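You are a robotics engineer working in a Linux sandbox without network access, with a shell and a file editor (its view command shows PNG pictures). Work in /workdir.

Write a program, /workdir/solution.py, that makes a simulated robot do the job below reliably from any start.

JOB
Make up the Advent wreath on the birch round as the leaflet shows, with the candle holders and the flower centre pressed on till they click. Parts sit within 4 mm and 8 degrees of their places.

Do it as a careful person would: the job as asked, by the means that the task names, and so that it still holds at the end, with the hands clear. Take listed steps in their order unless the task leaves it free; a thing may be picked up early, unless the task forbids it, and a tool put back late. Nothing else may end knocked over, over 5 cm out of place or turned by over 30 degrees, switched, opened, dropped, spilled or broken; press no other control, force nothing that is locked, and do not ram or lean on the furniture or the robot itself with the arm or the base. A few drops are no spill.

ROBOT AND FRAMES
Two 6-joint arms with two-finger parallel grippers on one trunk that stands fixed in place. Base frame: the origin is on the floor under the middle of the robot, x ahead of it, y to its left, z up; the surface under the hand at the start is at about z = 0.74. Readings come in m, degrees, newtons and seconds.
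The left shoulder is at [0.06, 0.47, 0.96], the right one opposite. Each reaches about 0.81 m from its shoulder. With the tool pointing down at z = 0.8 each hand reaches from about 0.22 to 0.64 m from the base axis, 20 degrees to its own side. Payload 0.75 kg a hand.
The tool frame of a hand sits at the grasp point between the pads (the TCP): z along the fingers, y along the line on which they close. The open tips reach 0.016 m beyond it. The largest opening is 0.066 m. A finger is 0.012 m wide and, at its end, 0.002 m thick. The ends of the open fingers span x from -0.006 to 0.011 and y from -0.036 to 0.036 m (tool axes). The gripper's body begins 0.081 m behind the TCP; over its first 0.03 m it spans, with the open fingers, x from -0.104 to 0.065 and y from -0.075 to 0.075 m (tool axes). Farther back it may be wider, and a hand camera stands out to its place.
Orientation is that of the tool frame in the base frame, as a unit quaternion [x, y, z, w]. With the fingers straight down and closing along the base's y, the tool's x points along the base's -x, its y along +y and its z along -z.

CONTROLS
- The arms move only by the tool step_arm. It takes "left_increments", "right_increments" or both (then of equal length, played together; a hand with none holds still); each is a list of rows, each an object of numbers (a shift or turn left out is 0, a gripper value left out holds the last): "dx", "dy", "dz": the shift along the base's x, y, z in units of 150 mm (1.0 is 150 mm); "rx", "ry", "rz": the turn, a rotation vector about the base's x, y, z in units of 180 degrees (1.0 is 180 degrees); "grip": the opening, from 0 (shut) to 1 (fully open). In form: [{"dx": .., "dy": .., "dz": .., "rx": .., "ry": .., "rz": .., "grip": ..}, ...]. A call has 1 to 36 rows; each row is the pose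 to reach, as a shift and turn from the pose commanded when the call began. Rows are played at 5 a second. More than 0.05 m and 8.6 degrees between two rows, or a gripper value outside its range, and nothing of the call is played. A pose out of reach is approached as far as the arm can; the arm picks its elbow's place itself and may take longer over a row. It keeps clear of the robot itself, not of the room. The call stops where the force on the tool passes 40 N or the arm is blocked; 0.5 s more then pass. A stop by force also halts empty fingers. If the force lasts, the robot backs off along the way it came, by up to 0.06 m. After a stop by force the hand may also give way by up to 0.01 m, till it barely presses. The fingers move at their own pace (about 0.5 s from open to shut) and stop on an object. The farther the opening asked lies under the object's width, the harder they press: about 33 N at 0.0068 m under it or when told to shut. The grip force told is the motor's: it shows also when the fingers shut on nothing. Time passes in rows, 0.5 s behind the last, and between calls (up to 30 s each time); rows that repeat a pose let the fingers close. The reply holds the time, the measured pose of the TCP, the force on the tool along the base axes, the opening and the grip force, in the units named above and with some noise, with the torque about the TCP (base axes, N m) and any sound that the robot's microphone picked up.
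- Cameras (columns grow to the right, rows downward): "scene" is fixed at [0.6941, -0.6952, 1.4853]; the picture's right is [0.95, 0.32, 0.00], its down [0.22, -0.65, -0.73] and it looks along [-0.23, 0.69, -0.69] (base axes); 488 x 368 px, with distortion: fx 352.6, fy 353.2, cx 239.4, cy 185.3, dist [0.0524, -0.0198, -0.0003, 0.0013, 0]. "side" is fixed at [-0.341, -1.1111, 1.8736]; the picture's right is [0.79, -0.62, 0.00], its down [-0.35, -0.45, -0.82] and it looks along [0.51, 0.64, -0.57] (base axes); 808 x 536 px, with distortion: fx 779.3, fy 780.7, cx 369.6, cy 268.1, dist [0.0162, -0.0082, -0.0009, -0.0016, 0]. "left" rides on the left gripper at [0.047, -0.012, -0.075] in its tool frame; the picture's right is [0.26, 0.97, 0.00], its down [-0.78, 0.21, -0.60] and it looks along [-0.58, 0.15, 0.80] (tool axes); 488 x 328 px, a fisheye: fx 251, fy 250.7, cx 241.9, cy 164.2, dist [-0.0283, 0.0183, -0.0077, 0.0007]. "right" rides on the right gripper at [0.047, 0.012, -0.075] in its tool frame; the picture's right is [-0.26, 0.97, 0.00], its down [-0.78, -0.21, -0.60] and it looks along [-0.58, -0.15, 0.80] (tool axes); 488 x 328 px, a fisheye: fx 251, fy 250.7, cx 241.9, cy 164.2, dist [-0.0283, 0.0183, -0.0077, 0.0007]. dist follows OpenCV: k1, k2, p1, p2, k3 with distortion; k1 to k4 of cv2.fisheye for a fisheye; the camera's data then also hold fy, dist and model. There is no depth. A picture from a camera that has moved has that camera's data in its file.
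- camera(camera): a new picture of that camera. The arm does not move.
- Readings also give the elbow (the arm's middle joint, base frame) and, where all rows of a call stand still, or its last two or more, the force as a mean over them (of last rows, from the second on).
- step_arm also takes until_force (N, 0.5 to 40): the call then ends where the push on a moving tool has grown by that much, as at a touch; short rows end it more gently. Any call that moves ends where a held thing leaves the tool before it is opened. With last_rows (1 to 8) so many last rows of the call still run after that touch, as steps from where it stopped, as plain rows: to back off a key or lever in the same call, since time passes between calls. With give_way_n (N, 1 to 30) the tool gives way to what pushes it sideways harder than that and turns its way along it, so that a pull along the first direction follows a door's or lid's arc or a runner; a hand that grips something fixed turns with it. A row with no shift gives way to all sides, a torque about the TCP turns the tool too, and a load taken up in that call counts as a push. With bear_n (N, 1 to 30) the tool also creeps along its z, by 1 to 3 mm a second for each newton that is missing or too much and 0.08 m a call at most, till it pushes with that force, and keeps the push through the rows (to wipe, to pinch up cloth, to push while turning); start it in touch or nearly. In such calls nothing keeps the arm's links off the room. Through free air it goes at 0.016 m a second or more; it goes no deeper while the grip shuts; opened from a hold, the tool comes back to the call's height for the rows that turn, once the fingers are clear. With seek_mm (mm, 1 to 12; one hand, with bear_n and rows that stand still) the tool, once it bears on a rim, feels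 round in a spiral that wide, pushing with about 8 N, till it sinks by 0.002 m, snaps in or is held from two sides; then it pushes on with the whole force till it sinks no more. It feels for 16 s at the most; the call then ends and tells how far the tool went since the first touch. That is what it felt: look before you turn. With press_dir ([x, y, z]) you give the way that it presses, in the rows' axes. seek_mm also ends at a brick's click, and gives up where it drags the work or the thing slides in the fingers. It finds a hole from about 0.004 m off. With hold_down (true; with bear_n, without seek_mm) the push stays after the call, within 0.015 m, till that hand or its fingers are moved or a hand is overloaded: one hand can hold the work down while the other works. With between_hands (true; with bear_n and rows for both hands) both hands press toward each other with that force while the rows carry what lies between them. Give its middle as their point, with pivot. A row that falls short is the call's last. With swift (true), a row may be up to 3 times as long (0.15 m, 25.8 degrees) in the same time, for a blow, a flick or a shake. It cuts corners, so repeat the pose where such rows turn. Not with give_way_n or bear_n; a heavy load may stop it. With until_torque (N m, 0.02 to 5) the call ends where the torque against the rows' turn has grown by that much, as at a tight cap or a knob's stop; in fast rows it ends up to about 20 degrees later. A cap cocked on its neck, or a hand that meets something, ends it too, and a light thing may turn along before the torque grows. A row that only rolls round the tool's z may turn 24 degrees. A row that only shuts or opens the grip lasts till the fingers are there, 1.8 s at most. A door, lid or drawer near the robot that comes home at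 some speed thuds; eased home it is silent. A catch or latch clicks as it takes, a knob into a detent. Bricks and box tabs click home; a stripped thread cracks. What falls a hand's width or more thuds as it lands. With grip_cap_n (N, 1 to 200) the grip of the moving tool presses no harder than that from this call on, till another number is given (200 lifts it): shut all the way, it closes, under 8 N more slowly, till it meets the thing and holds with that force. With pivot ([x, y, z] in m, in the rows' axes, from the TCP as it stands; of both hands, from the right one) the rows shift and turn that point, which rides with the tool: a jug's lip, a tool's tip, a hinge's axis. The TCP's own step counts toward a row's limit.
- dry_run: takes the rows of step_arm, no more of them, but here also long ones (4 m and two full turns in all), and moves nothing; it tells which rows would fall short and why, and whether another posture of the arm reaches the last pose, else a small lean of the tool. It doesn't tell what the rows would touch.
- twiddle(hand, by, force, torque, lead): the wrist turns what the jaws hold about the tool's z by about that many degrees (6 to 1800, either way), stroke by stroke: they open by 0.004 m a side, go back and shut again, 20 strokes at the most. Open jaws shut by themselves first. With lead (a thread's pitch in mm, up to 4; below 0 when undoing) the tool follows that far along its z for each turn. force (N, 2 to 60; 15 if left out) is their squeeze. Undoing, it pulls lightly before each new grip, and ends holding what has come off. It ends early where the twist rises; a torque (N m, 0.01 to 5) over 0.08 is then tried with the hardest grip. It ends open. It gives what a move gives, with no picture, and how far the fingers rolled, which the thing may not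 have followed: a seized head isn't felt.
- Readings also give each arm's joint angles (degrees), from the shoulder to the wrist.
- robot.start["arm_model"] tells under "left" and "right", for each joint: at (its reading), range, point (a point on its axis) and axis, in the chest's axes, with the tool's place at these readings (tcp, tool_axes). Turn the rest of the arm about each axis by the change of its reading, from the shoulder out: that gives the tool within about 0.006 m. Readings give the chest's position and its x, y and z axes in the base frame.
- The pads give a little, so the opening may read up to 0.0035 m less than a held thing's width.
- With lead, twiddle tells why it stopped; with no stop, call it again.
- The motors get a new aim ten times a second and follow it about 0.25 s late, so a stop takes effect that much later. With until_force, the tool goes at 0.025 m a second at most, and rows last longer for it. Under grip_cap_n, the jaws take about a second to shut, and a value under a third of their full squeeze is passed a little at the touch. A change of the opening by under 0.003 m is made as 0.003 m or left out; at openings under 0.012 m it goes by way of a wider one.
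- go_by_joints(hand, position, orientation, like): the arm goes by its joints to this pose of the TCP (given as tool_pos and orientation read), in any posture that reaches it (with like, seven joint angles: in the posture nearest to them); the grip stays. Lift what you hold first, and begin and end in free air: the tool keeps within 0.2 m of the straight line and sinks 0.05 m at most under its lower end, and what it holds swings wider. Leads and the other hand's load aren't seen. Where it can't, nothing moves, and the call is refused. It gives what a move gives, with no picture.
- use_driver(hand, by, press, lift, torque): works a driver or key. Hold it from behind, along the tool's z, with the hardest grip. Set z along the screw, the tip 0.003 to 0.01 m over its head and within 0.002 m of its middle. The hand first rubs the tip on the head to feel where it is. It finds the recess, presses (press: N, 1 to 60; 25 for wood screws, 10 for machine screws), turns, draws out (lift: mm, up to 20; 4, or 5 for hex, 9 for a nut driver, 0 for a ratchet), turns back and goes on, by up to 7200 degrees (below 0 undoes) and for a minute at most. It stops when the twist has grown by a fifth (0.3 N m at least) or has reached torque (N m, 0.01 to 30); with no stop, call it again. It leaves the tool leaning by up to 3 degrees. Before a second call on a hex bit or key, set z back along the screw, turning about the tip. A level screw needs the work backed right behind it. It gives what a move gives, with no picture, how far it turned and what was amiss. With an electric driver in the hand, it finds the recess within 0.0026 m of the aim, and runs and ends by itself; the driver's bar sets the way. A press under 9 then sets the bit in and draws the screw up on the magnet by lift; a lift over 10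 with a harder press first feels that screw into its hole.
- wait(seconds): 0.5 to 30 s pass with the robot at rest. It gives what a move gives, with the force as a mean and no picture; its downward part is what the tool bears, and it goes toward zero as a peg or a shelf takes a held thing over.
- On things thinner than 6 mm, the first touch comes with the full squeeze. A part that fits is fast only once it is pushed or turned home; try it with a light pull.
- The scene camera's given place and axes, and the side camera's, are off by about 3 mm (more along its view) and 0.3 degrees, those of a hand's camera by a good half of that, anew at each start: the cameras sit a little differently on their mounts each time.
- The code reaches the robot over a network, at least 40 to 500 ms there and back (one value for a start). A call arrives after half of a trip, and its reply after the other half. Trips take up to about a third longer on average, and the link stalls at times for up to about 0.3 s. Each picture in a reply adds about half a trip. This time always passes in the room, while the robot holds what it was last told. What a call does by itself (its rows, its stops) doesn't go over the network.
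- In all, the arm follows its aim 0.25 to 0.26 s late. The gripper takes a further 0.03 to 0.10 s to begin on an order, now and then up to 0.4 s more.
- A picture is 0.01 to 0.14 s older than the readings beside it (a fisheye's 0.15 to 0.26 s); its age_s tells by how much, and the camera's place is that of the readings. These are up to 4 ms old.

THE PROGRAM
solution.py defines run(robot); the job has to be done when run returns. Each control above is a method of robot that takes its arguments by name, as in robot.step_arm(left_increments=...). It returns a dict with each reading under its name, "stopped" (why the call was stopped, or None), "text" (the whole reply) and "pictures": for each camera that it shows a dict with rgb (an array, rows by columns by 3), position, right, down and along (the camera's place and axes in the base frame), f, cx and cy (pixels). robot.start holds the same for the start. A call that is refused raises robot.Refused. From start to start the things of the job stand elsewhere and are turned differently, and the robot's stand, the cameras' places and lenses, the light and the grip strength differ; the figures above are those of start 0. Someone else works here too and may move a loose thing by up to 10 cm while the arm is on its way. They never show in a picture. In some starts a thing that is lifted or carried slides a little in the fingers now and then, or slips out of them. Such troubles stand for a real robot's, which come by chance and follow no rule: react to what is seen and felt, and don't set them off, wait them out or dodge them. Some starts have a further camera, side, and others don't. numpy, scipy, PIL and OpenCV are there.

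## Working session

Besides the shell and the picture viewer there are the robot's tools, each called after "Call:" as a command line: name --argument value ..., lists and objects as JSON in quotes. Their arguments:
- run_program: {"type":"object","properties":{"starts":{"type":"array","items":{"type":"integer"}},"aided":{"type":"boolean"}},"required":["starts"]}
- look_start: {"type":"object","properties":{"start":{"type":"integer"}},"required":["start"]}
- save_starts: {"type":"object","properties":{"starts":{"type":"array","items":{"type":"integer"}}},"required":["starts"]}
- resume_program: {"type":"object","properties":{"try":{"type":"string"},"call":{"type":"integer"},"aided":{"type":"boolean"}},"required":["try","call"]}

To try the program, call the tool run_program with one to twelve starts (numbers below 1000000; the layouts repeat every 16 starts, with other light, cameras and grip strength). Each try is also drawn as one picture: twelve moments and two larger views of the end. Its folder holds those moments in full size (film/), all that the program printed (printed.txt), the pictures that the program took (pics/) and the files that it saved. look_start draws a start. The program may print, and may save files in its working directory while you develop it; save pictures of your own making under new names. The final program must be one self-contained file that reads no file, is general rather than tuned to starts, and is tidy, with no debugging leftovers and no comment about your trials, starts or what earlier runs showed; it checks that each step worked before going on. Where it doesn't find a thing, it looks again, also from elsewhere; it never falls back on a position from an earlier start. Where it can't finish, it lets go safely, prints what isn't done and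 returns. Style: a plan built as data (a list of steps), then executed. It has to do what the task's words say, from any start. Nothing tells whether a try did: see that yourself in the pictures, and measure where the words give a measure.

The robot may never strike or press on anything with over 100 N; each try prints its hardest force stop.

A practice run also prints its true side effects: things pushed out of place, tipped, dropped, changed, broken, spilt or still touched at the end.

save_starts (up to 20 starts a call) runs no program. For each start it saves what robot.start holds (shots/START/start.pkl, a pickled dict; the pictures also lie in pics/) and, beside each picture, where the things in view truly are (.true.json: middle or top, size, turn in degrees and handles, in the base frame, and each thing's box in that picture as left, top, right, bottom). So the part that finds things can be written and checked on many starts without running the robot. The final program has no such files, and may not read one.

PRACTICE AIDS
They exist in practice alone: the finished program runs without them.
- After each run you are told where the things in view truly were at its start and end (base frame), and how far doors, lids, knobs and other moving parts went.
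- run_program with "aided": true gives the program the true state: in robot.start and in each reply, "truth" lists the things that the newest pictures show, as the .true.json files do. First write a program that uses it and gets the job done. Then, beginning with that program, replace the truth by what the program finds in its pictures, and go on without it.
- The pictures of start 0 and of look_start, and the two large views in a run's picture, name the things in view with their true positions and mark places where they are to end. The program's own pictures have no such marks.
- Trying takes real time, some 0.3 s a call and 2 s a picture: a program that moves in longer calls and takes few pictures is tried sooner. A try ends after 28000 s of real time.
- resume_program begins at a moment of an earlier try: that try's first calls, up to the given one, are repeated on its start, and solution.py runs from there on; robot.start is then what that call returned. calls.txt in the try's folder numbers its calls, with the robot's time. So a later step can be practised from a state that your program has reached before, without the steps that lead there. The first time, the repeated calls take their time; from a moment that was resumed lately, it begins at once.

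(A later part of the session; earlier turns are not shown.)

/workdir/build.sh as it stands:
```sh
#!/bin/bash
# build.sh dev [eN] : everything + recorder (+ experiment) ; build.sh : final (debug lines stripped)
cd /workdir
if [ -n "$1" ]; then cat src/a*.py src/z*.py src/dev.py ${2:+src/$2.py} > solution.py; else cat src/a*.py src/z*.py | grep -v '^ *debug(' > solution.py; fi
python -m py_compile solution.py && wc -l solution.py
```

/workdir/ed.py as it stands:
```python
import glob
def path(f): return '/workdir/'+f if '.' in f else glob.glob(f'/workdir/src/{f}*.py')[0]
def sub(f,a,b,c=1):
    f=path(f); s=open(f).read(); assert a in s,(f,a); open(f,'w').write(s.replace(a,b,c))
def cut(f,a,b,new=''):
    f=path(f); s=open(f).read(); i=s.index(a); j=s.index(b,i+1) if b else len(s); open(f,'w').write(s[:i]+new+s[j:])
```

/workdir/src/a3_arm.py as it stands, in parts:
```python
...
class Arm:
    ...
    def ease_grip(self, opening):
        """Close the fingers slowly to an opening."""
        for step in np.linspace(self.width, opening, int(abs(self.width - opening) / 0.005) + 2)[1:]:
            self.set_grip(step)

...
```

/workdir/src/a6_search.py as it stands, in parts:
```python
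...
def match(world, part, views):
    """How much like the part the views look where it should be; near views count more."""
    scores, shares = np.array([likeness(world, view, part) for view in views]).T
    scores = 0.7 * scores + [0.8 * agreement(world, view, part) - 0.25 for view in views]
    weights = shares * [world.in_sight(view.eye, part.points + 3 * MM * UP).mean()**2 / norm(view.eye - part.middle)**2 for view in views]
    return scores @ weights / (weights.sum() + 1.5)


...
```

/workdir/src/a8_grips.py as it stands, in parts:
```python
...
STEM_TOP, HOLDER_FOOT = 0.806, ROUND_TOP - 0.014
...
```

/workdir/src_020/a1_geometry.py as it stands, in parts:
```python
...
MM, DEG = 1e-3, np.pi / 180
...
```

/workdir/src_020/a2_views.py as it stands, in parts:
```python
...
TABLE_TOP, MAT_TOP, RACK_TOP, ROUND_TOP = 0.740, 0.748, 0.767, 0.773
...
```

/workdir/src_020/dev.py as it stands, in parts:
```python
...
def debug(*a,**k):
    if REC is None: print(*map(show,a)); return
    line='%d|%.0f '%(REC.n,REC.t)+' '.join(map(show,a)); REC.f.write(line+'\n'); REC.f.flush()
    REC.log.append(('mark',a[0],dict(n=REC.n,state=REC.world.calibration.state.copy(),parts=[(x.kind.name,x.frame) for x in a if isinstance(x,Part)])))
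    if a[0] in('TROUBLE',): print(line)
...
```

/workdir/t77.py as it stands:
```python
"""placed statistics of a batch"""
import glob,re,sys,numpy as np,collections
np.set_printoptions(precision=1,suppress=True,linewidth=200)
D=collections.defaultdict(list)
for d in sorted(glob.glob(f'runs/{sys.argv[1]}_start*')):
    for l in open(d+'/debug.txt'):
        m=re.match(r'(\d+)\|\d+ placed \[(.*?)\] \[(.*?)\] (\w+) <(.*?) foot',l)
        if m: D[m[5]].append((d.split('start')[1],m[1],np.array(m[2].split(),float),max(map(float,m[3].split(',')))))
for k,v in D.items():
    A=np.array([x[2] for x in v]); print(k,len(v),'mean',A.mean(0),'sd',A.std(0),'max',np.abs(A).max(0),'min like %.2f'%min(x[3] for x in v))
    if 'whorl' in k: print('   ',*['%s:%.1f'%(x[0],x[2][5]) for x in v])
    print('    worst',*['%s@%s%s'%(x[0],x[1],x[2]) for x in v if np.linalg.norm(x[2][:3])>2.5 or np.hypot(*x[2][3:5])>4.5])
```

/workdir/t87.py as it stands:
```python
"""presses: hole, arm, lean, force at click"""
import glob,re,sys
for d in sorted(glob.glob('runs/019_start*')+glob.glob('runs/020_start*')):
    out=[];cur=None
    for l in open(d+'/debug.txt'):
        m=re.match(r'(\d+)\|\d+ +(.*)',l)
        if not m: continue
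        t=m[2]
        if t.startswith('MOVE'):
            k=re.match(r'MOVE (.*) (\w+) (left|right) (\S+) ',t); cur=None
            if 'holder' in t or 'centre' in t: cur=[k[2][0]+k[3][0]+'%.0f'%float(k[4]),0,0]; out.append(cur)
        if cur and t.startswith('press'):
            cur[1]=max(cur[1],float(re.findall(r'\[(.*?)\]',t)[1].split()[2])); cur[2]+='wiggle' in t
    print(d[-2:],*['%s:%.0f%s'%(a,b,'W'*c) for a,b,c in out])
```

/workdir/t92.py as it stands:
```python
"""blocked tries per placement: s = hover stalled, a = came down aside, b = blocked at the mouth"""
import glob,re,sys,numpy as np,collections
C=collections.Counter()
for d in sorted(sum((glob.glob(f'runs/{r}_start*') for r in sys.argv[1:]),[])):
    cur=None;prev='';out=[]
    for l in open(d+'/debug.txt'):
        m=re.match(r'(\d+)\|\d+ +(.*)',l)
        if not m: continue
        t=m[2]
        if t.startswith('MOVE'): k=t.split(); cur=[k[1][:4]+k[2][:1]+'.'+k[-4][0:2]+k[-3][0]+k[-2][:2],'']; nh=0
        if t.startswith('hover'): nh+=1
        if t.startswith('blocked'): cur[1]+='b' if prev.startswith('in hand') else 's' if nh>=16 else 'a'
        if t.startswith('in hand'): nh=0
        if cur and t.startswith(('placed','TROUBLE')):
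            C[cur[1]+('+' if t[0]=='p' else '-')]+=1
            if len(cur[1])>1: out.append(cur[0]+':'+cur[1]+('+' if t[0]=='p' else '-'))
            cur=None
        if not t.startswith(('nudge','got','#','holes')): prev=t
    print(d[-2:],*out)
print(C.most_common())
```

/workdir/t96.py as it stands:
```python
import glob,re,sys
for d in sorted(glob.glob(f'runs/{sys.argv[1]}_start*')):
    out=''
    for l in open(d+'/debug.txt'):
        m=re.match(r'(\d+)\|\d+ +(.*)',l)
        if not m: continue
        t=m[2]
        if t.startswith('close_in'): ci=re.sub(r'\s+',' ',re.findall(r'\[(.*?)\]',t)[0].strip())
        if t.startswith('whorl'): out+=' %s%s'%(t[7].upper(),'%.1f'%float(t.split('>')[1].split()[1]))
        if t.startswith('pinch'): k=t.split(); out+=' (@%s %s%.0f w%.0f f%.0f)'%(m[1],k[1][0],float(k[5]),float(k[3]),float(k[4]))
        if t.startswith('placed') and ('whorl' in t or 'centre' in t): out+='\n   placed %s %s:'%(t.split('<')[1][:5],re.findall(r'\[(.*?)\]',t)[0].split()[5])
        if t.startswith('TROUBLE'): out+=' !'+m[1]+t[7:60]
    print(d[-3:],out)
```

```bash
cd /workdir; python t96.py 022
```

```text
t50 
   placed green 5.2: G5.1 (@193 l1 w17 f0) G0.9 G0.9 (@215 r17 w17 f1) G4.0 (@233 l1 w17 f0) G-0.2 G-0.3
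   placed red p 6.5: G-0.1 R6.8 (@304 r17 w17 f0) G-0.1 R5.2 (@325 l17 w17 f0) G-0.2 R2.6 G-0.2 R2.6 (@350 l17 w17 f0) G-0.2 R-5.7 (@371 l17 w17 f0) G-0.2 R-2.7 G-0.1 R-2.7
   placed flowe 0.6: G-0.2 R-2.7 (@438 l1 w17 f1) G2.1 R2.9 (@457 l1 w17 f0) G1.1 R0.1 G1.1 R0.1 (@481 r17 w17 f0) G0.7 R-0.0 (@501 l1 w17 f1) G0.7 R0.1 G0.8 R0.0
t53 
   placed green 0.9: G0.7 G0.7 (@153 l1 w18 f0) G7.1 (@173 l1 w18 f0) G5.2 G5.3 (@201 r17 w17 f0) G3.9 (@221 l17 w18 f0) G-0.1
   placed red p 1.3: G-0.1 R1.2 G-0.2 R1.2 (@291 l17 w18 f0) G-0.2 R-2.9 (@308 l17 w18 f0) G-0.2 R-2.5 G-0.2 R-2.5
   placed flowe 0.6: G0.0 R-2.4 (@372 l1 w18 f0) G0.8 R-1.4 (@389 r17 w17 f0) G0.8 R-1.4 G0.8 R-1.4 (@416 l1 w16 f0) G-3.0 R-4.6 (@434 l1 w16 f0) G-1.7 R-4.1 G-1.7 R-4.2 (@458 l17 w17 f0) G-1.6 R-3.2
t56 
   placed green 3.5: G3.7 (@158 l1 w17 f0) G0.5 G0.5 (@186 l1 w17 f0) G6.3 (@203 r17 w17 f0) G2.5 G2.5
   placed red p -3.: G2.3 R-2.7 G2.3 R-2.7 (@287 l1 w17 f0) G2.3 R-3.1 (@308 l17 w17 f0) G2.3 R-2.9 G2.4 R-2.8
   placed flowe -0.6: G2.4 R-2.8 (@375 l17 w17 f0) G3.4 R-1.7 (@392 r17 w17 f0) G3.4 R-1.8 G3.4 R-1.7 (@418 l1 w18 f1) G0.6 R-4.1 (@437 l17 w17 f1) G0.7 R-4.1 G0.6 R-4.2 (@460 l1 w17 f0) G1.8 R-2.9
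t59 
   placed green -1.: G-1.1 G-1.1 (@144 l1 w17 f0) G4.7 (@167 l1 w17 f0) G2.2 G2.1
   placed red p 2.7: G2.2 R2.7 G2.2 R2.7 (@242 l17 w17 f0) G2.2 R-0.2 (@259 l17 w17 f0) G2.2 R-0.1 G2.2 R-0.1
   placed flowe -0.6: G1.9 R-0.3 (@335 r17 w17 f0) G1.9 R0.2 (@356 l17 w17 f0) G1.9 R0.2 G2.0 R0.3 (@381 r17 w17 f0) G0.6 R-0.1 (@403 l1 w18 f1) G-0.3 R-0.4 G-0.1 R-0.4
```

```bash
cd /workdir; PYTHONPATH=. python -c "
from ed import *
sub('a9','ease_grip(0.017)','ease_grip(0.013)')
sub('a9','+ 1 * MM, 6 * MM) / radius','+ 1 * MM, 7.5 * MM) / radius')
sub('a8',\"the fingers' inner edges where it is 14 mm wide.\",\"the fingers' inner edges just behind its tip.\")
sub('a9','radius = whorl.kind.radius - 7.8 * MM','radius = whorl.kind.radius - LEAF_TIP')
sub('a8','kind.radius - 7.8 * MM + reach','kind.radius - LEAF_TIP + reach')
sub('a8','STEM_TOP, HOLDER_FOOT = 0.806, ROUND_TOP - 0.014','STEM_TOP, HOLDER_FOOT, LEAF_TIP = 0.806, ROUND_TOP - 0.014, 0.008')
"; ./build.sh dev; rm -rf src_023; cp -r src src_023
```

```text
2169 solution.py
```

Call:
run_program --starts '[64,65,66,67,68,69,70,71,72,73,74,75]'

```text
start 64: the program ran to its end; ended at 2938 s after 1171 calls; force stops 0; side effects: none; picture: runs/023_start64/film.png
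truly, at the start (base frame, m): red candle middle [0.455, -0.11, 0.8], turned -90.0 degrees; pine cone pick middle [0.455, 0.34, 0.779], turned -90.0 degrees; bauble pick middle [0.406, 0.462, 0.775], turned 30.0 degrees; red candle middle [0.525, -0.11, 0.8], turned -90.0 degrees; pine cone pick middle [0.525, 0.34, 0.779], turned -90.0 degrees; bauble pick middle [0.525, 0.41, 0.779], turned -90.0 degrees; red candle middle [0.595, -0.11, 0.8], turned -90.0 degrees; pine cone pick middle [0.577, 0.494, 0.775], turned -30.0 degrees; bauble pick middle [0.595, 0.376, 0.77], turned -179.0 degrees; red candle middle [0.665, -0.11, 0.8], turned -90.0 degrees; pine cone pick middle [0.752, 0.346, 0.759], turned -117.0 degrees; bauble pick middle [0.697, 0.42, 0.775], turned -176.0 degrees; green leaf whorl middle [0.728, -0.262, 0.753], turned 177.0 degrees; red petal whorl middle [0.475, -0.303, 0.754], turned 159.0 degrees; candle holder middle [0.369, 0.227, 0.758], turned -135.0 degrees; candle holder middle [0.374, 0.316, 0.758], turned 128.0 degrees
truly, at the end (base frame, m): red candle middle [0.625, 0.153, 0.827], turned -89.0 degrees; pine cone pick middle [0.576, 0.176, 0.785], turned -120.0 degrees; bauble pick middle [0.523, 0.172, 0.785], turned 30.0 degrees; red candle middle [0.635, 0.008, 0.827], turned -64.0 degrees; pine cone pick middle [0.538, -0.026, 0.785], turned -137.0 degrees; bauble pick middle [0.654, 0.109, 0.785], turned -143.0 degrees; red candle middle [0.491, -0.003, 0.827], turned -22.0 degrees; pine cone pick middle [0.658, 0.056, 0.785], turned 179.0 degrees; bauble pick middle [0.591, -0.022, 0.785], turned -115.0 degrees; red candle middle [0.479, 0.142, 0.827], turned -59.0 degrees; pine cone pick middle [0.456, 0.094, 0.785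], turned -129.0 degrees; bauble pick middle [0.46, 0.041, 0.785], turned -48.0 degrees; green leaf whorl middle [0.557, 0.074, 0.78], turned -175.0 degrees; red petal whorl middle [0.558, 0.073, 0.792], turned -85.0 degrees; candle holder middle [0.624, 0.153, 0.778], turned -135.0 degrees; candle holder middle [0.49, -0.003, 0.778], turned 115.0 degrees
640|1449 TROUBLE lost sight of the pine cone pick
710|1628 TROUBLE the bauble pick is not where it was
756|1775 TROUBLE lost sight of the bauble pick
949|2251 TROUBLE no free way
cpu 587 s, filled 19

start 65: the program ran to its end; ended at 2175 s after 1052 calls; force stops 0; side effects: none; picture: runs/023_start65/film.png
truly, at the start (base frame, m): red candle middle [0.455, -0.11, 0.8], turned -90.0 degrees; pine cone pick middle [0.381, 0.31, 0.758], turned 40.0 degrees; bauble pick middle [0.439, 0.508, 0.767], turned 66.0 degrees; red candle middle [0.525, -0.11, 0.8], turned -90.0 degrees; pine cone pick middle [0.303, 0.391, 0.76], turned -91.0 degrees; bauble pick middle [0.525, 0.41, 0.779], turned -90.0 degrees; red candle middle [0.595, -0.11, 0.8], turned -90.0 degrees; pine cone pick middle [0.706, 0.33, 0.775], turned 87.0 degrees; bauble pick middle [0.606, 0.365, 0.775], turned 167.0 degrees; red candle middle [0.665, -0.11, 0.8], turned -90.0 degrees; pine cone pick middle [0.577, 0.504, 0.767], turned 154.0 degrees; bauble pick middle [0.659, 0.476, 0.775], turned 40.0 degrees; green leaf whorl middle [0.712, -0.265, 0.754], turned 40.0 degrees; red petal whorl middle [0.475, -0.217, 0.754], turned -90.0 degrees; candle holder middle [0.423, 0.267, 0.762], turned -85.0 degrees; candle holder middle [0.525, 0.27, 0.771], turned -90.0 degrees
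truly, at the end (base frame, m): red candle middle [0.624, 0.152, 0.827], turned -88.0 degrees; pine cone pick middle [0.576, 0.176, 0.785], turned -129.0 degrees; bauble pick middle [0.458, 0.042, 0.785], turned 33.0 degrees; red candle middle [0.487, -0.003, 0.827], turned -81.0 degrees; pine cone pick middle [0.454, 0.095, 0.785], turned -77.0 degrees; bauble pick middle [0.523, 0.172, 0.785], turned -64.0 degrees; red candle middle [0.634, 0.007, 0.827], turned -95.0 degrees; pine cone pick middle [0.657, 0.055, 0.785], turned 38.0 degrees; bauble pick middle [0.653, 0.108, 0.785], turned 133.0 degrees; red candle middle [0.478, 0.143, 0.827], turned -78.0 degrees; pine cone pick middle [0.536, -0.026, 0.785], turned 23.0 degrees; bauble pick middle [0.589, -0.022, 0.785], turned -8.0 degrees; green leaf whorl middle [0.556, 0.075, 0.78], turned 63.0 degrees; red petal whorl middle [0.554, 0.073, 0.792], turned -138.0 degrees; candle holder middle [0.488, -0.002, 0.778], turned 80.0 degrees; candle holder middle [0.624, 0.153, 0.778], turned -94.0 degrees
540|1099 TROUBLE no way to set the pine cone pick in as it is held
cpu 321 s, filled 19

start 66: the program ran to its end; ended at 2614 s after 1109 calls; force stops 0; side effects: none; picture: runs/023_start66/film.png
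truly, at the start (base frame, m): red candle middle [0.455, -0.16, 0.8], turned -90.0 degrees; pine cone pick middle [0.313, 0.286, 0.758], turned -90.0 degrees; bauble pick middle [0.436, 0.448, 0.775], turned 3.0 degrees; red candle middle [0.525, -0.16, 0.8], turned -90.0 degrees; pine cone pick middle [0.525, 0.289, 0.779], turned -86.0 degrees; bauble pick middle [0.504, 0.326, 0.77], turned 8.0 degrees; red candle middle [0.595, -0.16, 0.8], turned -90.0 degrees; pine cone pick middle [0.619, 0.448, 0.775], turned -56.0 degrees; bauble pick middle [0.595, 0.36, 0.779], turned -90.0 degrees; red candle middle [0.665, -0.16, 0.8], turned -90.0 degrees; pine cone pick middle [0.595, 0.29, 0.779], turned 96.0 degrees; bauble pick middle [0.52, 0.415, 0.775], turned -168.0 degrees; green leaf whorl middle [0.635, -0.324, 0.754], turned -2.0 degrees; red petal whorl middle [0.477, -0.351, 0.754], turned 141.0 degrees; candle holder middle [0.455, 0.22, 0.771], turned -90.0 degrees; candle holder middle [0.366, 0.229, 0.758], turned 54.0 degrees
truly, at the end (base frame, m): red candle middle [0.636, 0.099, 0.827], turned -104.0 degrees; pine cone pick middle [0.461, 0.061, 0.785], turned -34.0 degrees; bauble pick middle [0.459, 0.008, 0.785], turned -20.0 degrees; red candle middle [0.484, -0.04, 0.827], turned -85.0 degrees; pine cone pick middle [0.591, 0.128, 0.785], turned -85.0 degrees; bauble pick middle [0.581, -0.071, 0.785], turned 79.0 degrees; red candle middle [0.49, 0.106, 0.827], turned -96.0 degrees; pine cone pick middle [0.528, -0.068, 0.785], turned -125.0 degrees; bauble pick middle [0.66, 0.052, 0.785], turned -117.0 degrees; red candle middle [0.628, -0.047, 0.827], turned -92.0 degrees; pine cone pick middle [0.657, -0.002, 0.785], turned 30.0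 degrees; bauble pick middle [0.537, 0.13, 0.785], turned -170.0 degrees; green leaf whorl middle [0.56, 0.03, 0.78], turned 56.0 degrees; red petal whorl middle [0.559, 0.027, 0.792], turned -93.0 degrees; candle holder middle [0.483, -0.04, 0.778], turned -119.0 degrees; candle holder middle [0.49, 0.106, 0.778], turned 58.0 degrees
357|843 TROUBLE the candle holder is not where it was
453|1047 TROUBLE lost sight of the candle holder
486|1113 TROUBLE something is in the fingers' way
496|1140 TROUBLE lost sight of the candle holder
679|1536 TROUBLE lost sight of the pine cone pick
701|1588 TROUBLE lost sight of the pine cone pick
cpu 448 s, filled 19

start 67: the program ran to its end; ended at 2078 s after 1023 calls; force stops 0; side effects: none; picture: runs/023_start67/film.png
truly, at the start (base frame, m): red candle middle [0.455, -0.11, 0.8], turned -90.0 degrees; pine cone pick middle [0.328, 0.384, 0.76], turned 170.0 degrees; bauble pick middle [0.421, 0.45, 0.775], turned 45.0 degrees; red candle middle [0.525, -0.11, 0.8], turned -90.0 degrees; pine cone pick middle [0.363, 0.273, 0.767], turned 3.0 degrees; bauble pick middle [0.525, 0.41, 0.779], turned -90.0 degrees; red candle middle [0.595, -0.11, 0.8], turned -90.0 degrees; pine cone pick middle [0.576, 0.464, 0.775], turned -66.0 degrees; bauble pick middle [0.639, 0.447, 0.775], turned 100.0 degrees; red candle middle [0.665, -0.11, 0.8], turned -90.0 degrees; pine cone pick middle [0.589, 0.375, 0.769], turned -152.0 degrees; bauble pick middle [0.705, 0.448, 0.775], turned 152.0 degrees; green leaf whorl middle [0.71, -0.267, 0.754], turned 143.0 degrees; red petal whorl middle [0.475, -0.217, 0.754], turned -90.0 degrees; candle holder middle [0.363, 0.206, 0.758], turned -106.0 degrees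; candle holder middle [0.46, 0.24, 0.762], turned 12.0 degrees
truly, at the end (base frame, m): red candle middle [0.627, 0.155, 0.827], turned -87.0 degrees; pine cone pick middle [0.458, 0.097, 0.785], turned -160.0 degrees; bauble pick middle [0.462, 0.043, 0.785], turned 33.0 degrees; red candle middle [0.49, -0.001, 0.827], turned -91.0 degrees; pine cone pick middle [0.539, -0.024, 0.785], turned 74.0 degrees; bauble pick middle [0.526, 0.174, 0.785], turned -84.0 degrees; red candle middle [0.637, 0.009, 0.827], turned -95.0 degrees; pine cone pick middle [0.579, 0.178, 0.785], turned -86.0 degrees; bauble pick middle [0.657, 0.111, 0.785], turned 86.0 degrees; red candle middle [0.482, 0.145, 0.827], turned -62.0 degrees; pine cone pick middle [0.66, 0.057, 0.785], turned 89.0 degrees; bauble pick middle [0.593, -0.02, 0.785], turned 135.0 degrees; green leaf whorl middle [0.559, 0.077, 0.78], turned -173.0 degrees; red petal whorl middle [0.558, 0.075, 0.792], turned -139.0 degrees; candle holder middle [0.627, 0.155, 0.778], turned -105.0 degrees; candle holder middle [0.637, 0.009, 0.778], turned 93.0 degrees
cpu 321 s, filled 19

start 68: the program ran to its end; ended at 2270 s after 1000 calls; force stops 0; side effects: none; picture: runs/023_start68/film.png
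truly, at the start (base frame, m): red candle middle [0.455, -0.11, 0.8], turned -90.0 degrees; pine cone pick middle [0.455, 0.34, 0.779], turned -90.0 degrees; bauble pick middle [0.476, 0.495, 0.775], turned -41.0 degrees; red candle middle [0.525, -0.11, 0.8], turned -90.0 degrees; pine cone pick middle [0.53, 0.307, 0.77], turned 46.0 degrees; bauble pick middle [0.402, 0.322, 0.775], turned -15.0 degrees; red candle middle [0.595, -0.11, 0.8], turned -90.0 degrees; pine cone pick middle [0.717, 0.471, 0.775], turned 75.0 degrees; bauble pick middle [0.578, 0.445, 0.775], turned 180.0 degrees; red candle middle [0.665, -0.11, 0.8], turned -90.0 degrees; pine cone pick middle [0.652, 0.479, 0.775], turned 145.0 degrees; bauble pick middle [0.583, 0.52, 0.767], turned 148.0 degrees; green leaf whorl middle [0.628, -0.314, 0.754], turned -83.0 degrees; red petal whorl middle [0.475, -0.218, 0.754], turned -90.0 degrees; candle holder middle [0.455, 0.27, 0.771], turned -90.0 degrees; candle holder middle [0.378, 0.227, 0.758], turned -74.0 degrees
truly, at the end (base frame, m): red candle middle [0.625, 0.151, 0.827], turned -87.0 degrees; pine cone pick middle [0.456, 0.096, 0.785], turned -88.0 degrees; bauble pick middle [0.654, 0.107, 0.785], turned -121.0 degrees; red candle middle [0.488, -0.002, 0.827], turned -83.0 degrees; pine cone pick middle [0.535, -0.026, 0.785], turned 87.0 degrees; bauble pick middle [0.524, 0.173, 0.785], turned 1.0 degrees; red candle middle [0.633, 0.005, 0.827], turned -95.0 degrees; pine cone pick middle [0.657, 0.053, 0.785], turned 35.0 degrees; bauble pick middle [0.589, -0.023, 0.785], turned 122.0 degrees; red candle middle [0.48, 0.143, 0.827], turned -74.0 degrees; pine cone pick middle [0.578, 0.176, 0.785], turned 133.0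 degrees; bauble pick middle [0.458, 0.042, 0.785], turned -36.0 degrees; green leaf whorl middle [0.556, 0.074, 0.78], turned 3.0 degrees; red petal whorl middle [0.555, 0.073, 0.792], turned -137.0 degrees; candle holder middle [0.488, -0.002, 0.778], turned -112.0 degrees; candle holder middle [0.626, 0.151, 0.778], turned -62.0 degrees
373|830 TROUBLE stopped in row 6 (left hand): the held thing left the tool; the commanded pose is now the measured one
cpu 337 s, filled 19

start 69: the program ran to its end; ended at 2784 s after 1233 calls; force stops 0; side effects: none; picture: runs/023_start69/film.png
truly, at the start (base frame, m): red candle middle [0.455, -0.11, 0.8], turned -90.0 degrees; pine cone pick middle [0.455, 0.34, 0.779], turned -90.0 degrees; bauble pick middle [0.415, 0.411, 0.775], turned -152.0 degrees; red candle middle [0.525, -0.11, 0.8], turned -90.0 degrees; pine cone pick middle [0.528, 0.307, 0.77], turned 74.0 degrees; bauble pick middle [0.39, 0.201, 0.767], turned -11.0 degrees; red candle middle [0.595, -0.11, 0.8], turned -90.0 degrees; pine cone pick middle [0.724, 0.339, 0.767], turned 55.0 degrees; bauble pick middle [0.719, 0.56, 0.753], turned -23.0 degrees; red candle middle [0.665, -0.11, 0.8], turned -90.0 degrees; pine cone pick middle [0.575, 0.469, 0.767], turned -43.0 degrees; bauble pick middle [0.651, 0.447, 0.775], turned 168.0 degrees; green leaf whorl middle [0.664, -0.287, 0.754], turned -74.0 degrees; red petal whorl middle [0.475, -0.218, 0.754], turned -90.0 degrees; candle holder middle [0.455, 0.27, 0.771], turned -90.0 degrees; candle holder middle [0.356, 0.261, 0.758], turned -53.0 degrees
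truly, at the end (base frame, m): red candle middle [0.623, 0.154, 0.826], turned -89.0 degrees; pine cone pick middle [0.575, 0.176, 0.785], turned -177.0 degrees; bauble pick middle [0.654, 0.11, 0.785], turned 138.0 degrees; red candle middle [0.489, -0.005, 0.827], turned -80.0 degrees; pine cone pick middle [0.658, 0.058, 0.785], turned 96.0 degrees; bauble pick middle [0.521, 0.172, 0.785], turned 123.0 degrees; red candle middle [0.635, 0.009, 0.827], turned -80.0 degrees; pine cone pick middle [0.539, -0.026, 0.785], turned 35.0 degrees; bauble pick middle [0.46, 0.039, 0.785], turned 89.0 degrees; red candle middle [0.477, 0.14, 0.828], turned -82.0 degrees; pine cone pick middle [0.455, 0.092, 0.785], turned -5.0 degrees; bauble pick middle [0.592, -0.022, 0.785], turned 135.0 degrees; green leaf whorl middle [0.557, 0.075, 0.78], turned -54.0 degrees; red petal whorl middle [0.555, 0.073, 0.792], turned -140.0 degrees; candle holder middle [0.478, 0.141, 0.779], turned -111.0 degrees; candle holder middle [0.623, 0.154, 0.777], turned -47.0 degrees
554|1285 TROUBLE no way to set the pine cone pick in as it is held
863|1929 TROUBLE lost sight of the bauble pick
cpu 387 s, filled 19

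start 70: the program ran to its end; ended at 2147 s after 969 calls; force stops 0; side effects: none; picture: runs/023_start70/film.png
truly, at the start (base frame, m): red candle middle [0.455, -0.16, 0.8], turned -90.0 degrees; pine cone pick middle [0.359, 0.183, 0.767], turned 89.0 degrees; bauble pick middle [0.406, 0.422, 0.775], turned -133.0 degrees; red candle middle [0.525, -0.16, 0.8], turned -90.0 degrees; pine cone pick middle [0.525, 0.29, 0.779], turned -90.0 degrees; bauble pick middle [0.525, 0.36, 0.779], turned -90.0 degrees; red candle middle [0.595, -0.16, 0.8], turned -90.0 degrees; pine cone pick middle [0.595, 0.29, 0.779], turned -90.0 degrees; bauble pick middle [0.594, 0.44, 0.775], turned -114.0 degrees; red candle middle [0.665, -0.16, 0.8], turned -90.0 degrees; pine cone pick middle [0.697, 0.275, 0.775], turned 173.0 degrees; bauble pick middle [0.699, 0.377, 0.775], turned -13.0 degrees; green leaf whorl middle [0.724, -0.266, 0.753], turned -85.0 degrees; red petal whorl middle [0.487, -0.336, 0.754], turned 162.0 degrees; candle holder middle [0.423, 0.286, 0.762], turned 47.0 degrees; candle holder middle [0.525, 0.22, 0.771], turned -90.0 degrees
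truly, at the end (base frame, m): red candle middle [0.636, 0.099, 0.827], turned -104.0 degrees; pine cone pick middle [0.591, 0.128, 0.785], turned 70.0 degrees; bauble pick middle [0.459, 0.008, 0.785], turned -140.0 degrees; red candle middle [0.483, -0.039, 0.827], turned -91.0 degrees; pine cone pick middle [0.461, 0.061, 0.785], turned -94.0 degrees; bauble pick middle [0.537, 0.131, 0.785], turned -94.0 degrees; red candle middle [0.629, -0.046, 0.827], turned -96.0 degrees; pine cone pick middle [0.528, -0.068, 0.785], turned -127.0 degrees; bauble pick middle [0.66, 0.052, 0.785], turned 175.0 degrees; red candle middle [0.49, 0.106, 0.827], turned -76.0 degrees; pine cone pick middle [0.658, -0.001, 0.785], turned 160.0 degrees; bauble pick middle [0.581, -0.07, 0.785], turned -46.0 degrees; green leaf whorl middle [0.56, 0.03, 0.78], turned -63.0 degrees; red petal whorl middle [0.56, 0.027, 0.792], turned -92.0 degrees; candle holder middle [0.49, 0.106, 0.778], turned 160.0 degrees; candle holder middle [0.483, -0.039, 0.778], turned -132.0 degrees
cpu 352 s, filled 19

start 71: the program ran to its end; ended at 2191 s after 981 calls; force stops 0; side effects: none; picture: runs/023_start71/film.png
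truly, at the start (base frame, m): red candle middle [0.455, -0.11, 0.8], turned -90.0 degrees; pine cone pick middle [0.385, 0.279, 0.767], turned 174.0 degrees; bauble pick middle [0.403, 0.443, 0.775], turned 154.0 degrees; red candle middle [0.525, -0.11, 0.8], turned -90.0 degrees; pine cone pick middle [0.472, 0.307, 0.77], turned 1.0 degrees; bauble pick middle [0.525, 0.41, 0.779], turned -90.0 degrees; red candle middle [0.595, -0.11, 0.8], turned -90.0 degrees; pine cone pick middle [0.602, 0.505, 0.767], turned 20.0 degrees; bauble pick middle [0.533, 0.468, 0.775], turned -94.0 degrees; red candle middle [0.665, -0.11, 0.8], turned -90.0 degrees; pine cone pick middle [0.657, 0.376, 0.769], turned 0.0 degrees; bauble pick middle [0.717, 0.474, 0.775], turned 25.0 degrees; green leaf whorl middle [0.684, -0.263, 0.754], turned 179.0 degrees; red petal whorl middle [0.473, -0.324, 0.754], turned 76.0 degrees; candle holder middle [0.366, 0.347, 0.758], turned -24.0 degrees; candle holder middle [0.525, 0.27, 0.771], turned -90.0 degrees
truly, at the end (base frame, m): red candle middle [0.633, 0.145, 0.827], turned -87.0 degrees; pine cone pick middle [0.527, -0.024, 0.785], turned -141.0 degrees; bauble pick middle [0.457, 0.051, 0.785], turned 148.0 degrees; red candle middle [0.482, 0.005, 0.827], turned -93.0 degrees; pine cone pick middle [0.587, 0.173, 0.785], turned 39.0 degrees; bauble pick middle [0.657, 0.098, 0.785], turned -156.0 degrees; red candle middle [0.627, -0.001, 0.826], turned -90.0 degrees; pine cone pick middle [0.656, 0.045, 0.785], turned -123.0 degrees; bauble pick middle [0.534, 0.175, 0.785], turned -107.0 degrees; red candle middle [0.486, 0.149, 0.827], turned -82.0 degrees; pine cone pick middle [0.458, 0.104, 0.785], turned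 -31.0 degrees; bauble pick middle [0.58, -0.026, 0.785], turned 2.0 degrees; green leaf whorl middle [0.557, 0.074, 0.78], turned -123.0 degrees; red petal whorl middle [0.56, 0.075, 0.792], turned 9.0 degrees; candle holder middle [0.632, 0.145, 0.778], turned -3.0 degrees; candle holder middle [0.482, 0.004, 0.778], turned -122.0 degrees
418|921 TROUBLE lost sight of the candle holder
cpu 371 s, filled 19

start 72: the program ran to its end; ended at 2399 s after 956 calls; force stops 0; side effects: none; picture: runs/023_start72/film.png
truly, at the start (base frame, m): red candle middle [0.455, -0.11, 0.8], turned -90.0 degrees; pine cone pick middle [0.455, 0.34, 0.779], turned -90.0 degrees; bauble pick middle [0.396, 0.402, 0.767], turned -125.0 degrees; red candle middle [0.525, -0.11, 0.8], turned -90.0 degrees; pine cone pick middle [0.368, 0.225, 0.767], turned -41.0 degrees; bauble pick middle [0.507, 0.376, 0.77], turned 166.0 degrees; red candle middle [0.595, -0.11, 0.8], turned -90.0 degrees; pine cone pick middle [0.595, 0.34, 0.779], turned -90.0 degrees; bauble pick middle [0.636, 0.473, 0.775], turned 54.0 degrees; red candle middle [0.665, -0.11, 0.8], turned -90.0 degrees; pine cone pick middle [0.566, 0.487, 0.775], turned 23.0 degrees; bauble pick middle [0.716, 0.374, 0.775], turned -61.0 degrees; green leaf whorl middle [0.666, -0.312, 0.754], turned 29.0 degrees; red petal whorl middle [0.475, -0.218, 0.754], turned -90.0 degrees; candle holder middle [0.521, 0.302, 0.762], turned 21.0 degrees; candle holder middle [0.386, 0.324, 0.758], turned -47.0 degrees
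truly, at the end (base frame, m): red candle middle [0.628, 0.148, 0.827], turned -86.0 degrees; pine cone pick middle [0.456, 0.101, 0.785], turned -90.0 degrees; bauble pick middle [0.456, 0.048, 0.785], turned -130.0 degrees; red candle middle [0.483, 0.002, 0.827], turned -88.0 degrees; pine cone pick middle [0.582, 0.175, 0.785], turned -66.0 degrees; bauble pick middle [0.655, 0.103, 0.785], turned -165.0 degrees; red candle middle [0.628, 0.002, 0.827], turned -101.0 degrees; pine cone pick middle [0.655, 0.049, 0.785], turned -149.0 degrees; bauble pick middle [0.528, 0.174, 0.785], turned 50.0 degrees; red candle middle [0.482, 0.148, 0.827], turned -80.0 degrees; pine cone pick middle [0.529, -0.024, 0.785], turned -41.0 degrees; bauble pick middle [0.582, -0.024, 0.785], turned -87.0 degrees; green leaf whorl middle [0.555, 0.075, 0.78], turned 122.0 degrees; red petal whorl middle [0.553, 0.076, 0.792], turned 168.0 degrees; candle holder middle [0.482, 0.148, 0.778], turned -108.0 degrees; candle holder middle [0.628, 0.148, 0.778], turned -51.0 degrees
cpu 346 s, filled 19

start 73: the program ran to its end; ended at 2115 s after 1056 calls; force stops 0; side effects: none; picture: runs/023_start73/film.png
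truly, at the start (base frame, m): red candle middle [0.455, -0.11, 0.8], turned -90.0 degrees; pine cone pick middle [0.371, 0.317, 0.767], turned -150.0 degrees; bauble pick middle [0.477, 0.478, 0.775], turned -63.0 degrees; red candle middle [0.525, -0.11, 0.8], turned -90.0 degrees; pine cone pick middle [0.525, 0.34, 0.779], turned -90.0 degrees; bauble pick middle [0.525, 0.41, 0.779], turned -90.0 degrees; red candle middle [0.595, -0.11, 0.8], turned -90.0 degrees; pine cone pick middle [0.573, 0.464, 0.775], turned -13.0 degrees; bauble pick middle [0.586, 0.368, 0.775], turned -84.0 degrees; red candle middle [0.665, -0.11, 0.8], turned -90.0 degrees; pine cone pick middle [0.716, 0.438, 0.763], turned -86.0 degrees; bauble pick middle [0.644, 0.477, 0.775], turned -80.0 degrees; green leaf whorl middle [0.696, -0.249, 0.754], turned -102.0 degrees; red petal whorl middle [0.475, -0.218, 0.754], turned -90.0 degrees; candle holder middle [0.455, 0.27, 0.771], turned -90.0 degrees; candle holder middle [0.376, 0.193, 0.758], turned 53.0 degrees
truly, at the end (base frame, m): red candle middle [0.629, 0.152, 0.827], turned -93.0 degrees; pine cone pick middle [0.582, 0.178, 0.785], turned -127.0 degrees; bauble pick middle [0.46, 0.047, 0.785], turned -71.0 degrees; red candle middle [0.487, 0.001, 0.827], turned -94.0 degrees; pine cone pick middle [0.659, 0.054, 0.785], turned -159.0 degrees; bauble pick middle [0.528, 0.176, 0.785], turned -93.0 degrees; red candle middle [0.634, 0.007, 0.827], turned -96.0 degrees; pine cone pick middle [0.535, -0.023, 0.785], turned -79.0 degrees; bauble pick middle [0.657, 0.107, 0.785], turned -127.0 degrees; red candle middle [0.484, 0.148, 0.827], turned -74.0 degrees; pine cone pick middle [0.458, 0.101, 0.785],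 turned 124.0 degrees; bauble pick middle [0.588, -0.021, 0.785], turned -130.0 degrees; green leaf whorl middle [0.558, 0.077, 0.78], turned -55.0 degrees; red petal whorl middle [0.557, 0.075, 0.792], turned -140.0 degrees; candle holder middle [0.483, 0.148, 0.778], turned -115.0 degrees; candle holder middle [0.629, 0.152, 0.778], turned 56.0 degrees
608|1152 TROUBLE no free way
627|1206 TROUBLE lost sight of the pine cone pick
cpu 368 s, filled 19

start 74: the program ran to its end; ended at 2378 s after 1150 calls; force stops 0; side effects: none; picture: runs/023_start74/film.png
truly, at the start (base frame, m): red candle middle [0.455, -0.11, 0.8], turned -90.0 degrees; pine cone pick middle [0.455, 0.34, 0.779], turned -90.0 degrees; bauble pick middle [0.41, 0.462, 0.775], turned 24.0 degrees; red candle middle [0.525, -0.11, 0.8], turned -90.0 degrees; pine cone pick middle [0.38, 0.314, 0.759], turned -67.0 degrees; bauble pick middle [0.516, 0.437, 0.775], turned 70.0 degrees; red candle middle [0.595, -0.11, 0.8], turned -90.0 degrees; pine cone pick middle [0.595, 0.34, 0.779], turned -90.0 degrees; bauble pick middle [0.595, 0.41, 0.779], turned -90.0 degrees; red candle middle [0.665, -0.11, 0.8], turned -90.0 degrees; pine cone pick middle [0.652, 0.6, 0.76], turned 116.0 degrees; bauble pick middle [0.692, 0.378, 0.775], turned 121.0 degrees; green leaf whorl middle [0.669, -0.315, 0.754], turned 11.0 degrees; red petal whorl middle [0.475, -0.217, 0.754], turned -90.0 degrees; candle holder middle [0.36, 0.226, 0.758], turned 105.0 degrees; candle holder middle [0.525, 0.27, 0.771], turned -90.0 degrees
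truly, at the end (base frame, m): red candle middle [0.635, 0.146, 0.827], turned -91.0 degrees; pine cone pick middle [0.529, -0.022, 0.785], turned -142.0 degrees; bauble pick middle [0.458, 0.054, 0.785], turned -3.0 degrees; red candle middle [0.484, 0.006, 0.827], turned -85.0 degrees; pine cone pick middle [0.59, 0.175, 0.785], turned -177.0 degrees; bauble pick middle [0.536, 0.177, 0.785], turned 69.0 degrees; red candle middle [0.629, 0.001, 0.827], turned -83.0 degrees; pine cone pick middle [0.657, 0.046, 0.785], turned -160.0 degrees; bauble pick middle [0.659, 0.099, 0.785], turned -117.0 degrees; red candle middle [0.489, 0.151, 0.827], turned -74.0 degrees; pine cone pick middle [0.461, 0.106, 0.785], turned 114.0 degrees; bauble pick middle [0.582, -0.024, 0.785], turned 92.0 degrees; green leaf whorl middle [0.559, 0.076, 0.78], turned 58.0 degrees; red petal whorl middle [0.557, 0.075, 0.792], turned -145.0 degrees; candle holder middle [0.489, 0.152, 0.778], turned 149.0 degrees; candle holder middle [0.484, 0.006, 0.778], turned -129.0 degrees
312|647 TROUBLE stopped in row 6 (left hand): the held thing left the tool; the commanded pose is now the measured one
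554|1131 TROUBLE no way to set the pine cone pick in as it is held
702|1444 TROUBLE the pine cone pick has slipped in the fingers
cpu 380 s, filled 19

start 75: the program ran to its end; ended at 2438 s after 1040 calls; force stops 0; side effects: none; picture: runs/023_start75/film.png
truly, at the start (base frame, m): red candle middle [0.455, -0.11, 0.8], turned -90.0 degrees; pine cone pick middle [0.506, 0.373, 0.775], turned -51.0 degrees; bauble pick middle [0.391, 0.463, 0.767], turned -43.0 degrees; red candle middle [0.525, -0.11, 0.8], turned -90.0 degrees; pine cone pick middle [0.293, 0.352, 0.759], turned 24.0 degrees; bauble pick middle [0.389, 0.264, 0.767], turned 119.0 degrees; red candle middle [0.595, -0.11, 0.8], turned -90.0 degrees; pine cone pick middle [0.558, 0.504, 0.767], turned 94.0 degrees; bauble pick middle [0.622, 0.377, 0.775], turned -176.0 degrees; red candle middle [0.665, -0.11, 0.8], turned -90.0 degrees; pine cone pick middle [0.618, 0.504, 0.767], turned 109.0 degrees; bauble pick middle [0.723, 0.49, 0.767], turned -49.0 degrees; green leaf whorl middle [0.706, -0.294, 0.754], turned 48.0 degrees; red petal whorl middle [0.475, -0.217, 0.754], turned -90.0 degrees; candle holder middle [0.358, 0.198, 0.758], turned -74.0 degrees; candle holder middle [0.525, 0.27, 0.771], turned -90.0 degrees
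truly, at the end (base frame, m): red candle middle [0.627, 0.151, 0.827], turned -90.0 degrees; pine cone pick middle [0.535, -0.026, 0.785], turned -18.0 degrees; bauble pick middle [0.527, 0.172, 0.785], turned -49.0 degrees; red candle middle [0.488, -0.002, 0.827], turned -89.0 degrees; pine cone pick middle [0.58, 0.175, 0.785], turned 37.0 degrees; bauble pick middle [0.46, 0.043, 0.785], turned -89.0 degrees; red candle middle [0.634, 0.004, 0.827], turned -96.0 degrees; pine cone pick middle [0.658, 0.052, 0.785], turned -15.0 degrees; bauble pick middle [0.656, 0.106, 0.785], turned 138.0 degrees; red candle middle [0.482, 0.144, 0.827], turned -86.0 degrees; pine cone pick middle [0.457, 0.096, 0.785], turned 82.0 degrees; bauble pick middle [0.589, -0.024, 0.785], turned -85.0 degrees; green leaf whorl middle [0.558, 0.074, 0.78], turned 65.0 degrees; red petal whorl middle [0.556, 0.073, 0.792], turned -133.0 degrees; candle holder middle [0.627, 0.15, 0.778], turned -65.0 degrees; candle holder middle [0.482, 0.144, 0.778], turned -117.0 degrees
558|1302 TROUBLE no side view of the place
740|1766 TROUBLE lost sight of the bauble pick
cpu 343 s, filled 19
```

```bash
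cd /workdir; python t96.py 023 | tr -d '\n' | sed 's/ *placed/ p/g; s/![0-9]*[^!Gt]*//g' | sed 's/t\([67][0-9]\) /\n\1 /g' | cut -c1-330; echo; python t92.py 023; sed -i "s/glob.glob('runs\/019_start\*')+glob.glob('runs\/020_start\*')/glob.glob(f'runs\/{sys.argv[1]}_start*')/" t87.py; python t87.py 023; python t77.py 023 | grep -v worst | cut -c1-170
```

```text
64 p green -3.8: G-4.3 (@148 l1 w13 f0) G1.3 p red p 11.7: G1.3 R12.2 (@212 l1 w13 f0) G1.3 R0.8 p flowe -0.4: t sight of the pine cone pick the bauble pick is not where it was t sight of the bauble pick G0.5 R0.7
65 p green 3.6: G3.3 (@146 l1 w14 f3) G-0.9 p red p -0.7: G-1.0 R-0.7 p flowe 0.7: to set the pine cone pick in as it is held G-0.9 R-0.9
66 p green 11.2: G11.2 (@188 l1 w13 f0) G4.0 (@205 r17 w13 f0) G-0.5 p red p 0.2: G-0.5 R0.1 p flowe -0.1: the candle holder is not where it was t sight of the candle holder thing is in the fingers' way t sight of the candle holder t sight of the pine cone pick t sight of the pine cone pick G-0.9 R-0.2
67 p green 2.9: G2.9 p red p 3.8: G3.2 R4.0 (@202 l1 w13 f0) G3.2 R-1.5 p flowe -0.4: G3.3 R-1.5
68 p green -2.2: G-2.1 p red p -3.5: G-2.0 R-3.7 (@187 l1 w13 f0) G-1.8 R1.1 p flowe 0.4: topped in row 6 (left hand): the held thing left th G0.1 R1.5
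69 p green -3.2: G-3.5 (@181 l1 w13 f2) G1.2 p red p -10.5: G1.1 R-11.0 (@254 l1 w13 f0) G1.1 R-3.6 p flowe 0.4: to set the pine cone pick in as it is held t sight of the bauble pick G1.3 R-3.5
70 p green 4.8: G4.7 (@152 l1 w12 f0) G-1.8 p red p -0.3: G-1.9 R-0.0 p flowe -0.1: G-0.7 R0.2
71 p green -1.2: G-1.4 p red p 4.8: G-1.3 R5.0 (@193 l1 w13 f0) G-1.5 R-2.2 p flowe -1.1: t sight of the candle holder G-1.4 R-2.0
72 p green 6.3: G6.5 (@184 l1 w13 f0) G-0.2 p red p -0.4: G-0.3 R-0.1 p flowe 0.6: G1.4 R0.4
73 p green 2.9: G2.7 p red p -0.7: G2.7 R-0.7 p flowe -1.7: t sight of the pine cone pick G2.9 R-0.3
74 p green 4.8: G4.8 (@141 l1 w14 f4) G0.2 p red p -1.3: G0.1 R-1.3 p flowe 0.2: topped in row 6 (left hand): the held thing left th to set the pine cone pick in as it is held the pine cone pick has slipped in the fingers G-0.2 R-1.5
75 p green 5.8: G5.5 (@142 l1 w12 f0) G0.2 p red p 3.: G0.3 R2.9 p flowe 0.4: the place t sight of the bauble pick G2.8 R5.5

64
65 flowc.Nor35:aa+ pinec.4l70:ab+
66
67 candh.9l35:aa+
68 redc.3r45:aa+
69 pinec.7l25:ab- pinec.4l60:bbb+ pinec.7l30:aaaaa+ redc.0l40:aa+
70 baubp.11l30:aa+ redc.6r30:aa+
71
72 redc.3r45:aa+
73 redp.Nor40:aab+ pinec.1l25:bab+
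74
75
[('+', 178), ('a+', 24), ('b+', 11), ('-', 9), ('aa+', 7), ('s+', 3), ('b-', 2), ('ab+', 1), ('ab-', 1), ('bbb+', 1), ('aaaaa+', 1), ('aab+', 1), ('bab+', 1)]
64 Nr35:11 9l35:16 0l10:18 6l10:15 3l10:20
65 Nr35:12 9l35:20 0l10:18 6l30:19 3l30:19
66 Nr45:14 9l35:17 0l10:0 0l15:20 6l10:17 3l30:0 3l20:19
67 Nr35:14 9l35:20 0l10:18 6l15:26 3l20:17
68 Nr35:15 9l35:20 0l10:19 6l10:18 3l25:0 3l20:20
69 Nr35:14 9l30:20 0l10:20 6l10:17 3l10:15
70 Nl15:24 9l35:24 0l15:18 6l15:17 3l10:17
71 Nr35:8 9l30:23 0l10:16 6l10:22 3l20:20
72 Nr35:0 9l35:16 0l10:17 6l15:15 3l20:16
73 Nr35:0 9l35:16 0l10:17 6l15:18 3l10:22
74 Nl20:17 9l35:18 0l10:0 0l15:22 6l10:18 3l10:21
75 Nr35:0 9l35:24 0l10:18 6l15:22 3l10:25
green leaf whorl 12 mean [-0.4 -0.3  0.4  0.2 -0.1  2.7] sd [0.2 0.2 0.1 0.3 0.1 4.3] max [ 0.8  0.7  0.7  0.8  0.3 11.2] min like 0.93
    64:-3.8 65:3.6 66:11.2 67:2.9 68:-2.2 69:-3.2 70:4.8 71:-1.2 72:6.3 73:2.9 74:4.8 75:5.8
red petal whorl 12 mean [-0.3 -0.4  0.7 -0.2 -0.3  0.5] sd [0.3 0.2 0.2 0.3 0.2 5. ] max [ 0.6  0.8  1.   0.6  0.6 11.7] min like 0.81
    64:11.7 65:-0.7 66:0.2 67:3.8 68:-3.5 69:-10.5 70:-0.3 71:4.8 72:-0.4 73:-0.7 74:-1.3 75:3.0
flower centre 12 mean [-0.3 -0.3  0.4 -0.1  0.4 -0.1] sd [0.1 0.3 0.2 1.2 1.  0.7] max [0.5 0.6 0.8 2.4 2.6 1.7] min like 0.92
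candle holder 48 mean [ 0.2 -0.   0.   0.1  0.8  0. ] sd [0.5 0.4 0.5 1.1 1.2 0.4] max [1.4 1.3 1.  2.6 2.8 0.7] min like 0.88
pine cone pick 48 mean [ 0.1 -0.2 -0.6 -0.6 -0.3  0. ] sd [0.5 0.4 1.  1.  0.9 0.2] max [1.4 1.5 3.3 3.  2.  0.5] min like 0.57
bauble pick 48 mean [-0.   0.  -0.5  0.4 -0.1  0.2] sd [0.5 0.5 0.4 0.7 0.8 0.5] max [1.4 1.1 1.2 2.  3.  1.2] min like 0.88
red candle 48 mean [-0.1  0.  -0.1  0.1 -0.1  0.6] sd [0.6 0.7 0.6 1.1 1.  1.4] max [2.1 2.  2.2 2.3 2.9 3.3] min like 0.59
```

```bash
cd /workdir; cat > t97.py <<'E'
"""longest run of attempts without a placement"""
import glob,re,sys
for d in sorted(sum((glob.glob(f'runs/{r}_start*') for r in sys.argv[1:]),[])):
    seq='';
    for l in open(d+'/debug.txt'):
        m=re.match(r'(\d+)\|\d+ +(.*)',l)
        if not m: continue
        t=m[2]
        if t.startswith('TURN'): seq+='T'
        if t.startswith('TROUBLE'): seq+='x'
        if t.startswith('placed'): seq+=t.split('<')[1].split()[-9 if 0 else 0][0].replace('p','o')+' '
    print(d[-3:],*[s for s in seq.split() if len(s)>1])
E
python t97.py 023
```

```text
t64 TTTxo xb xb Tb xr TTr
t65 xo To
t66 xc xxxc xxo
t67 To
t68 xc Tb
t69 xo To xb Tb
t70 Tf
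t71 Tf Txc
t72
t73 xxTo
t74 Tf xc xo TxTo
t75 xTo xb
```

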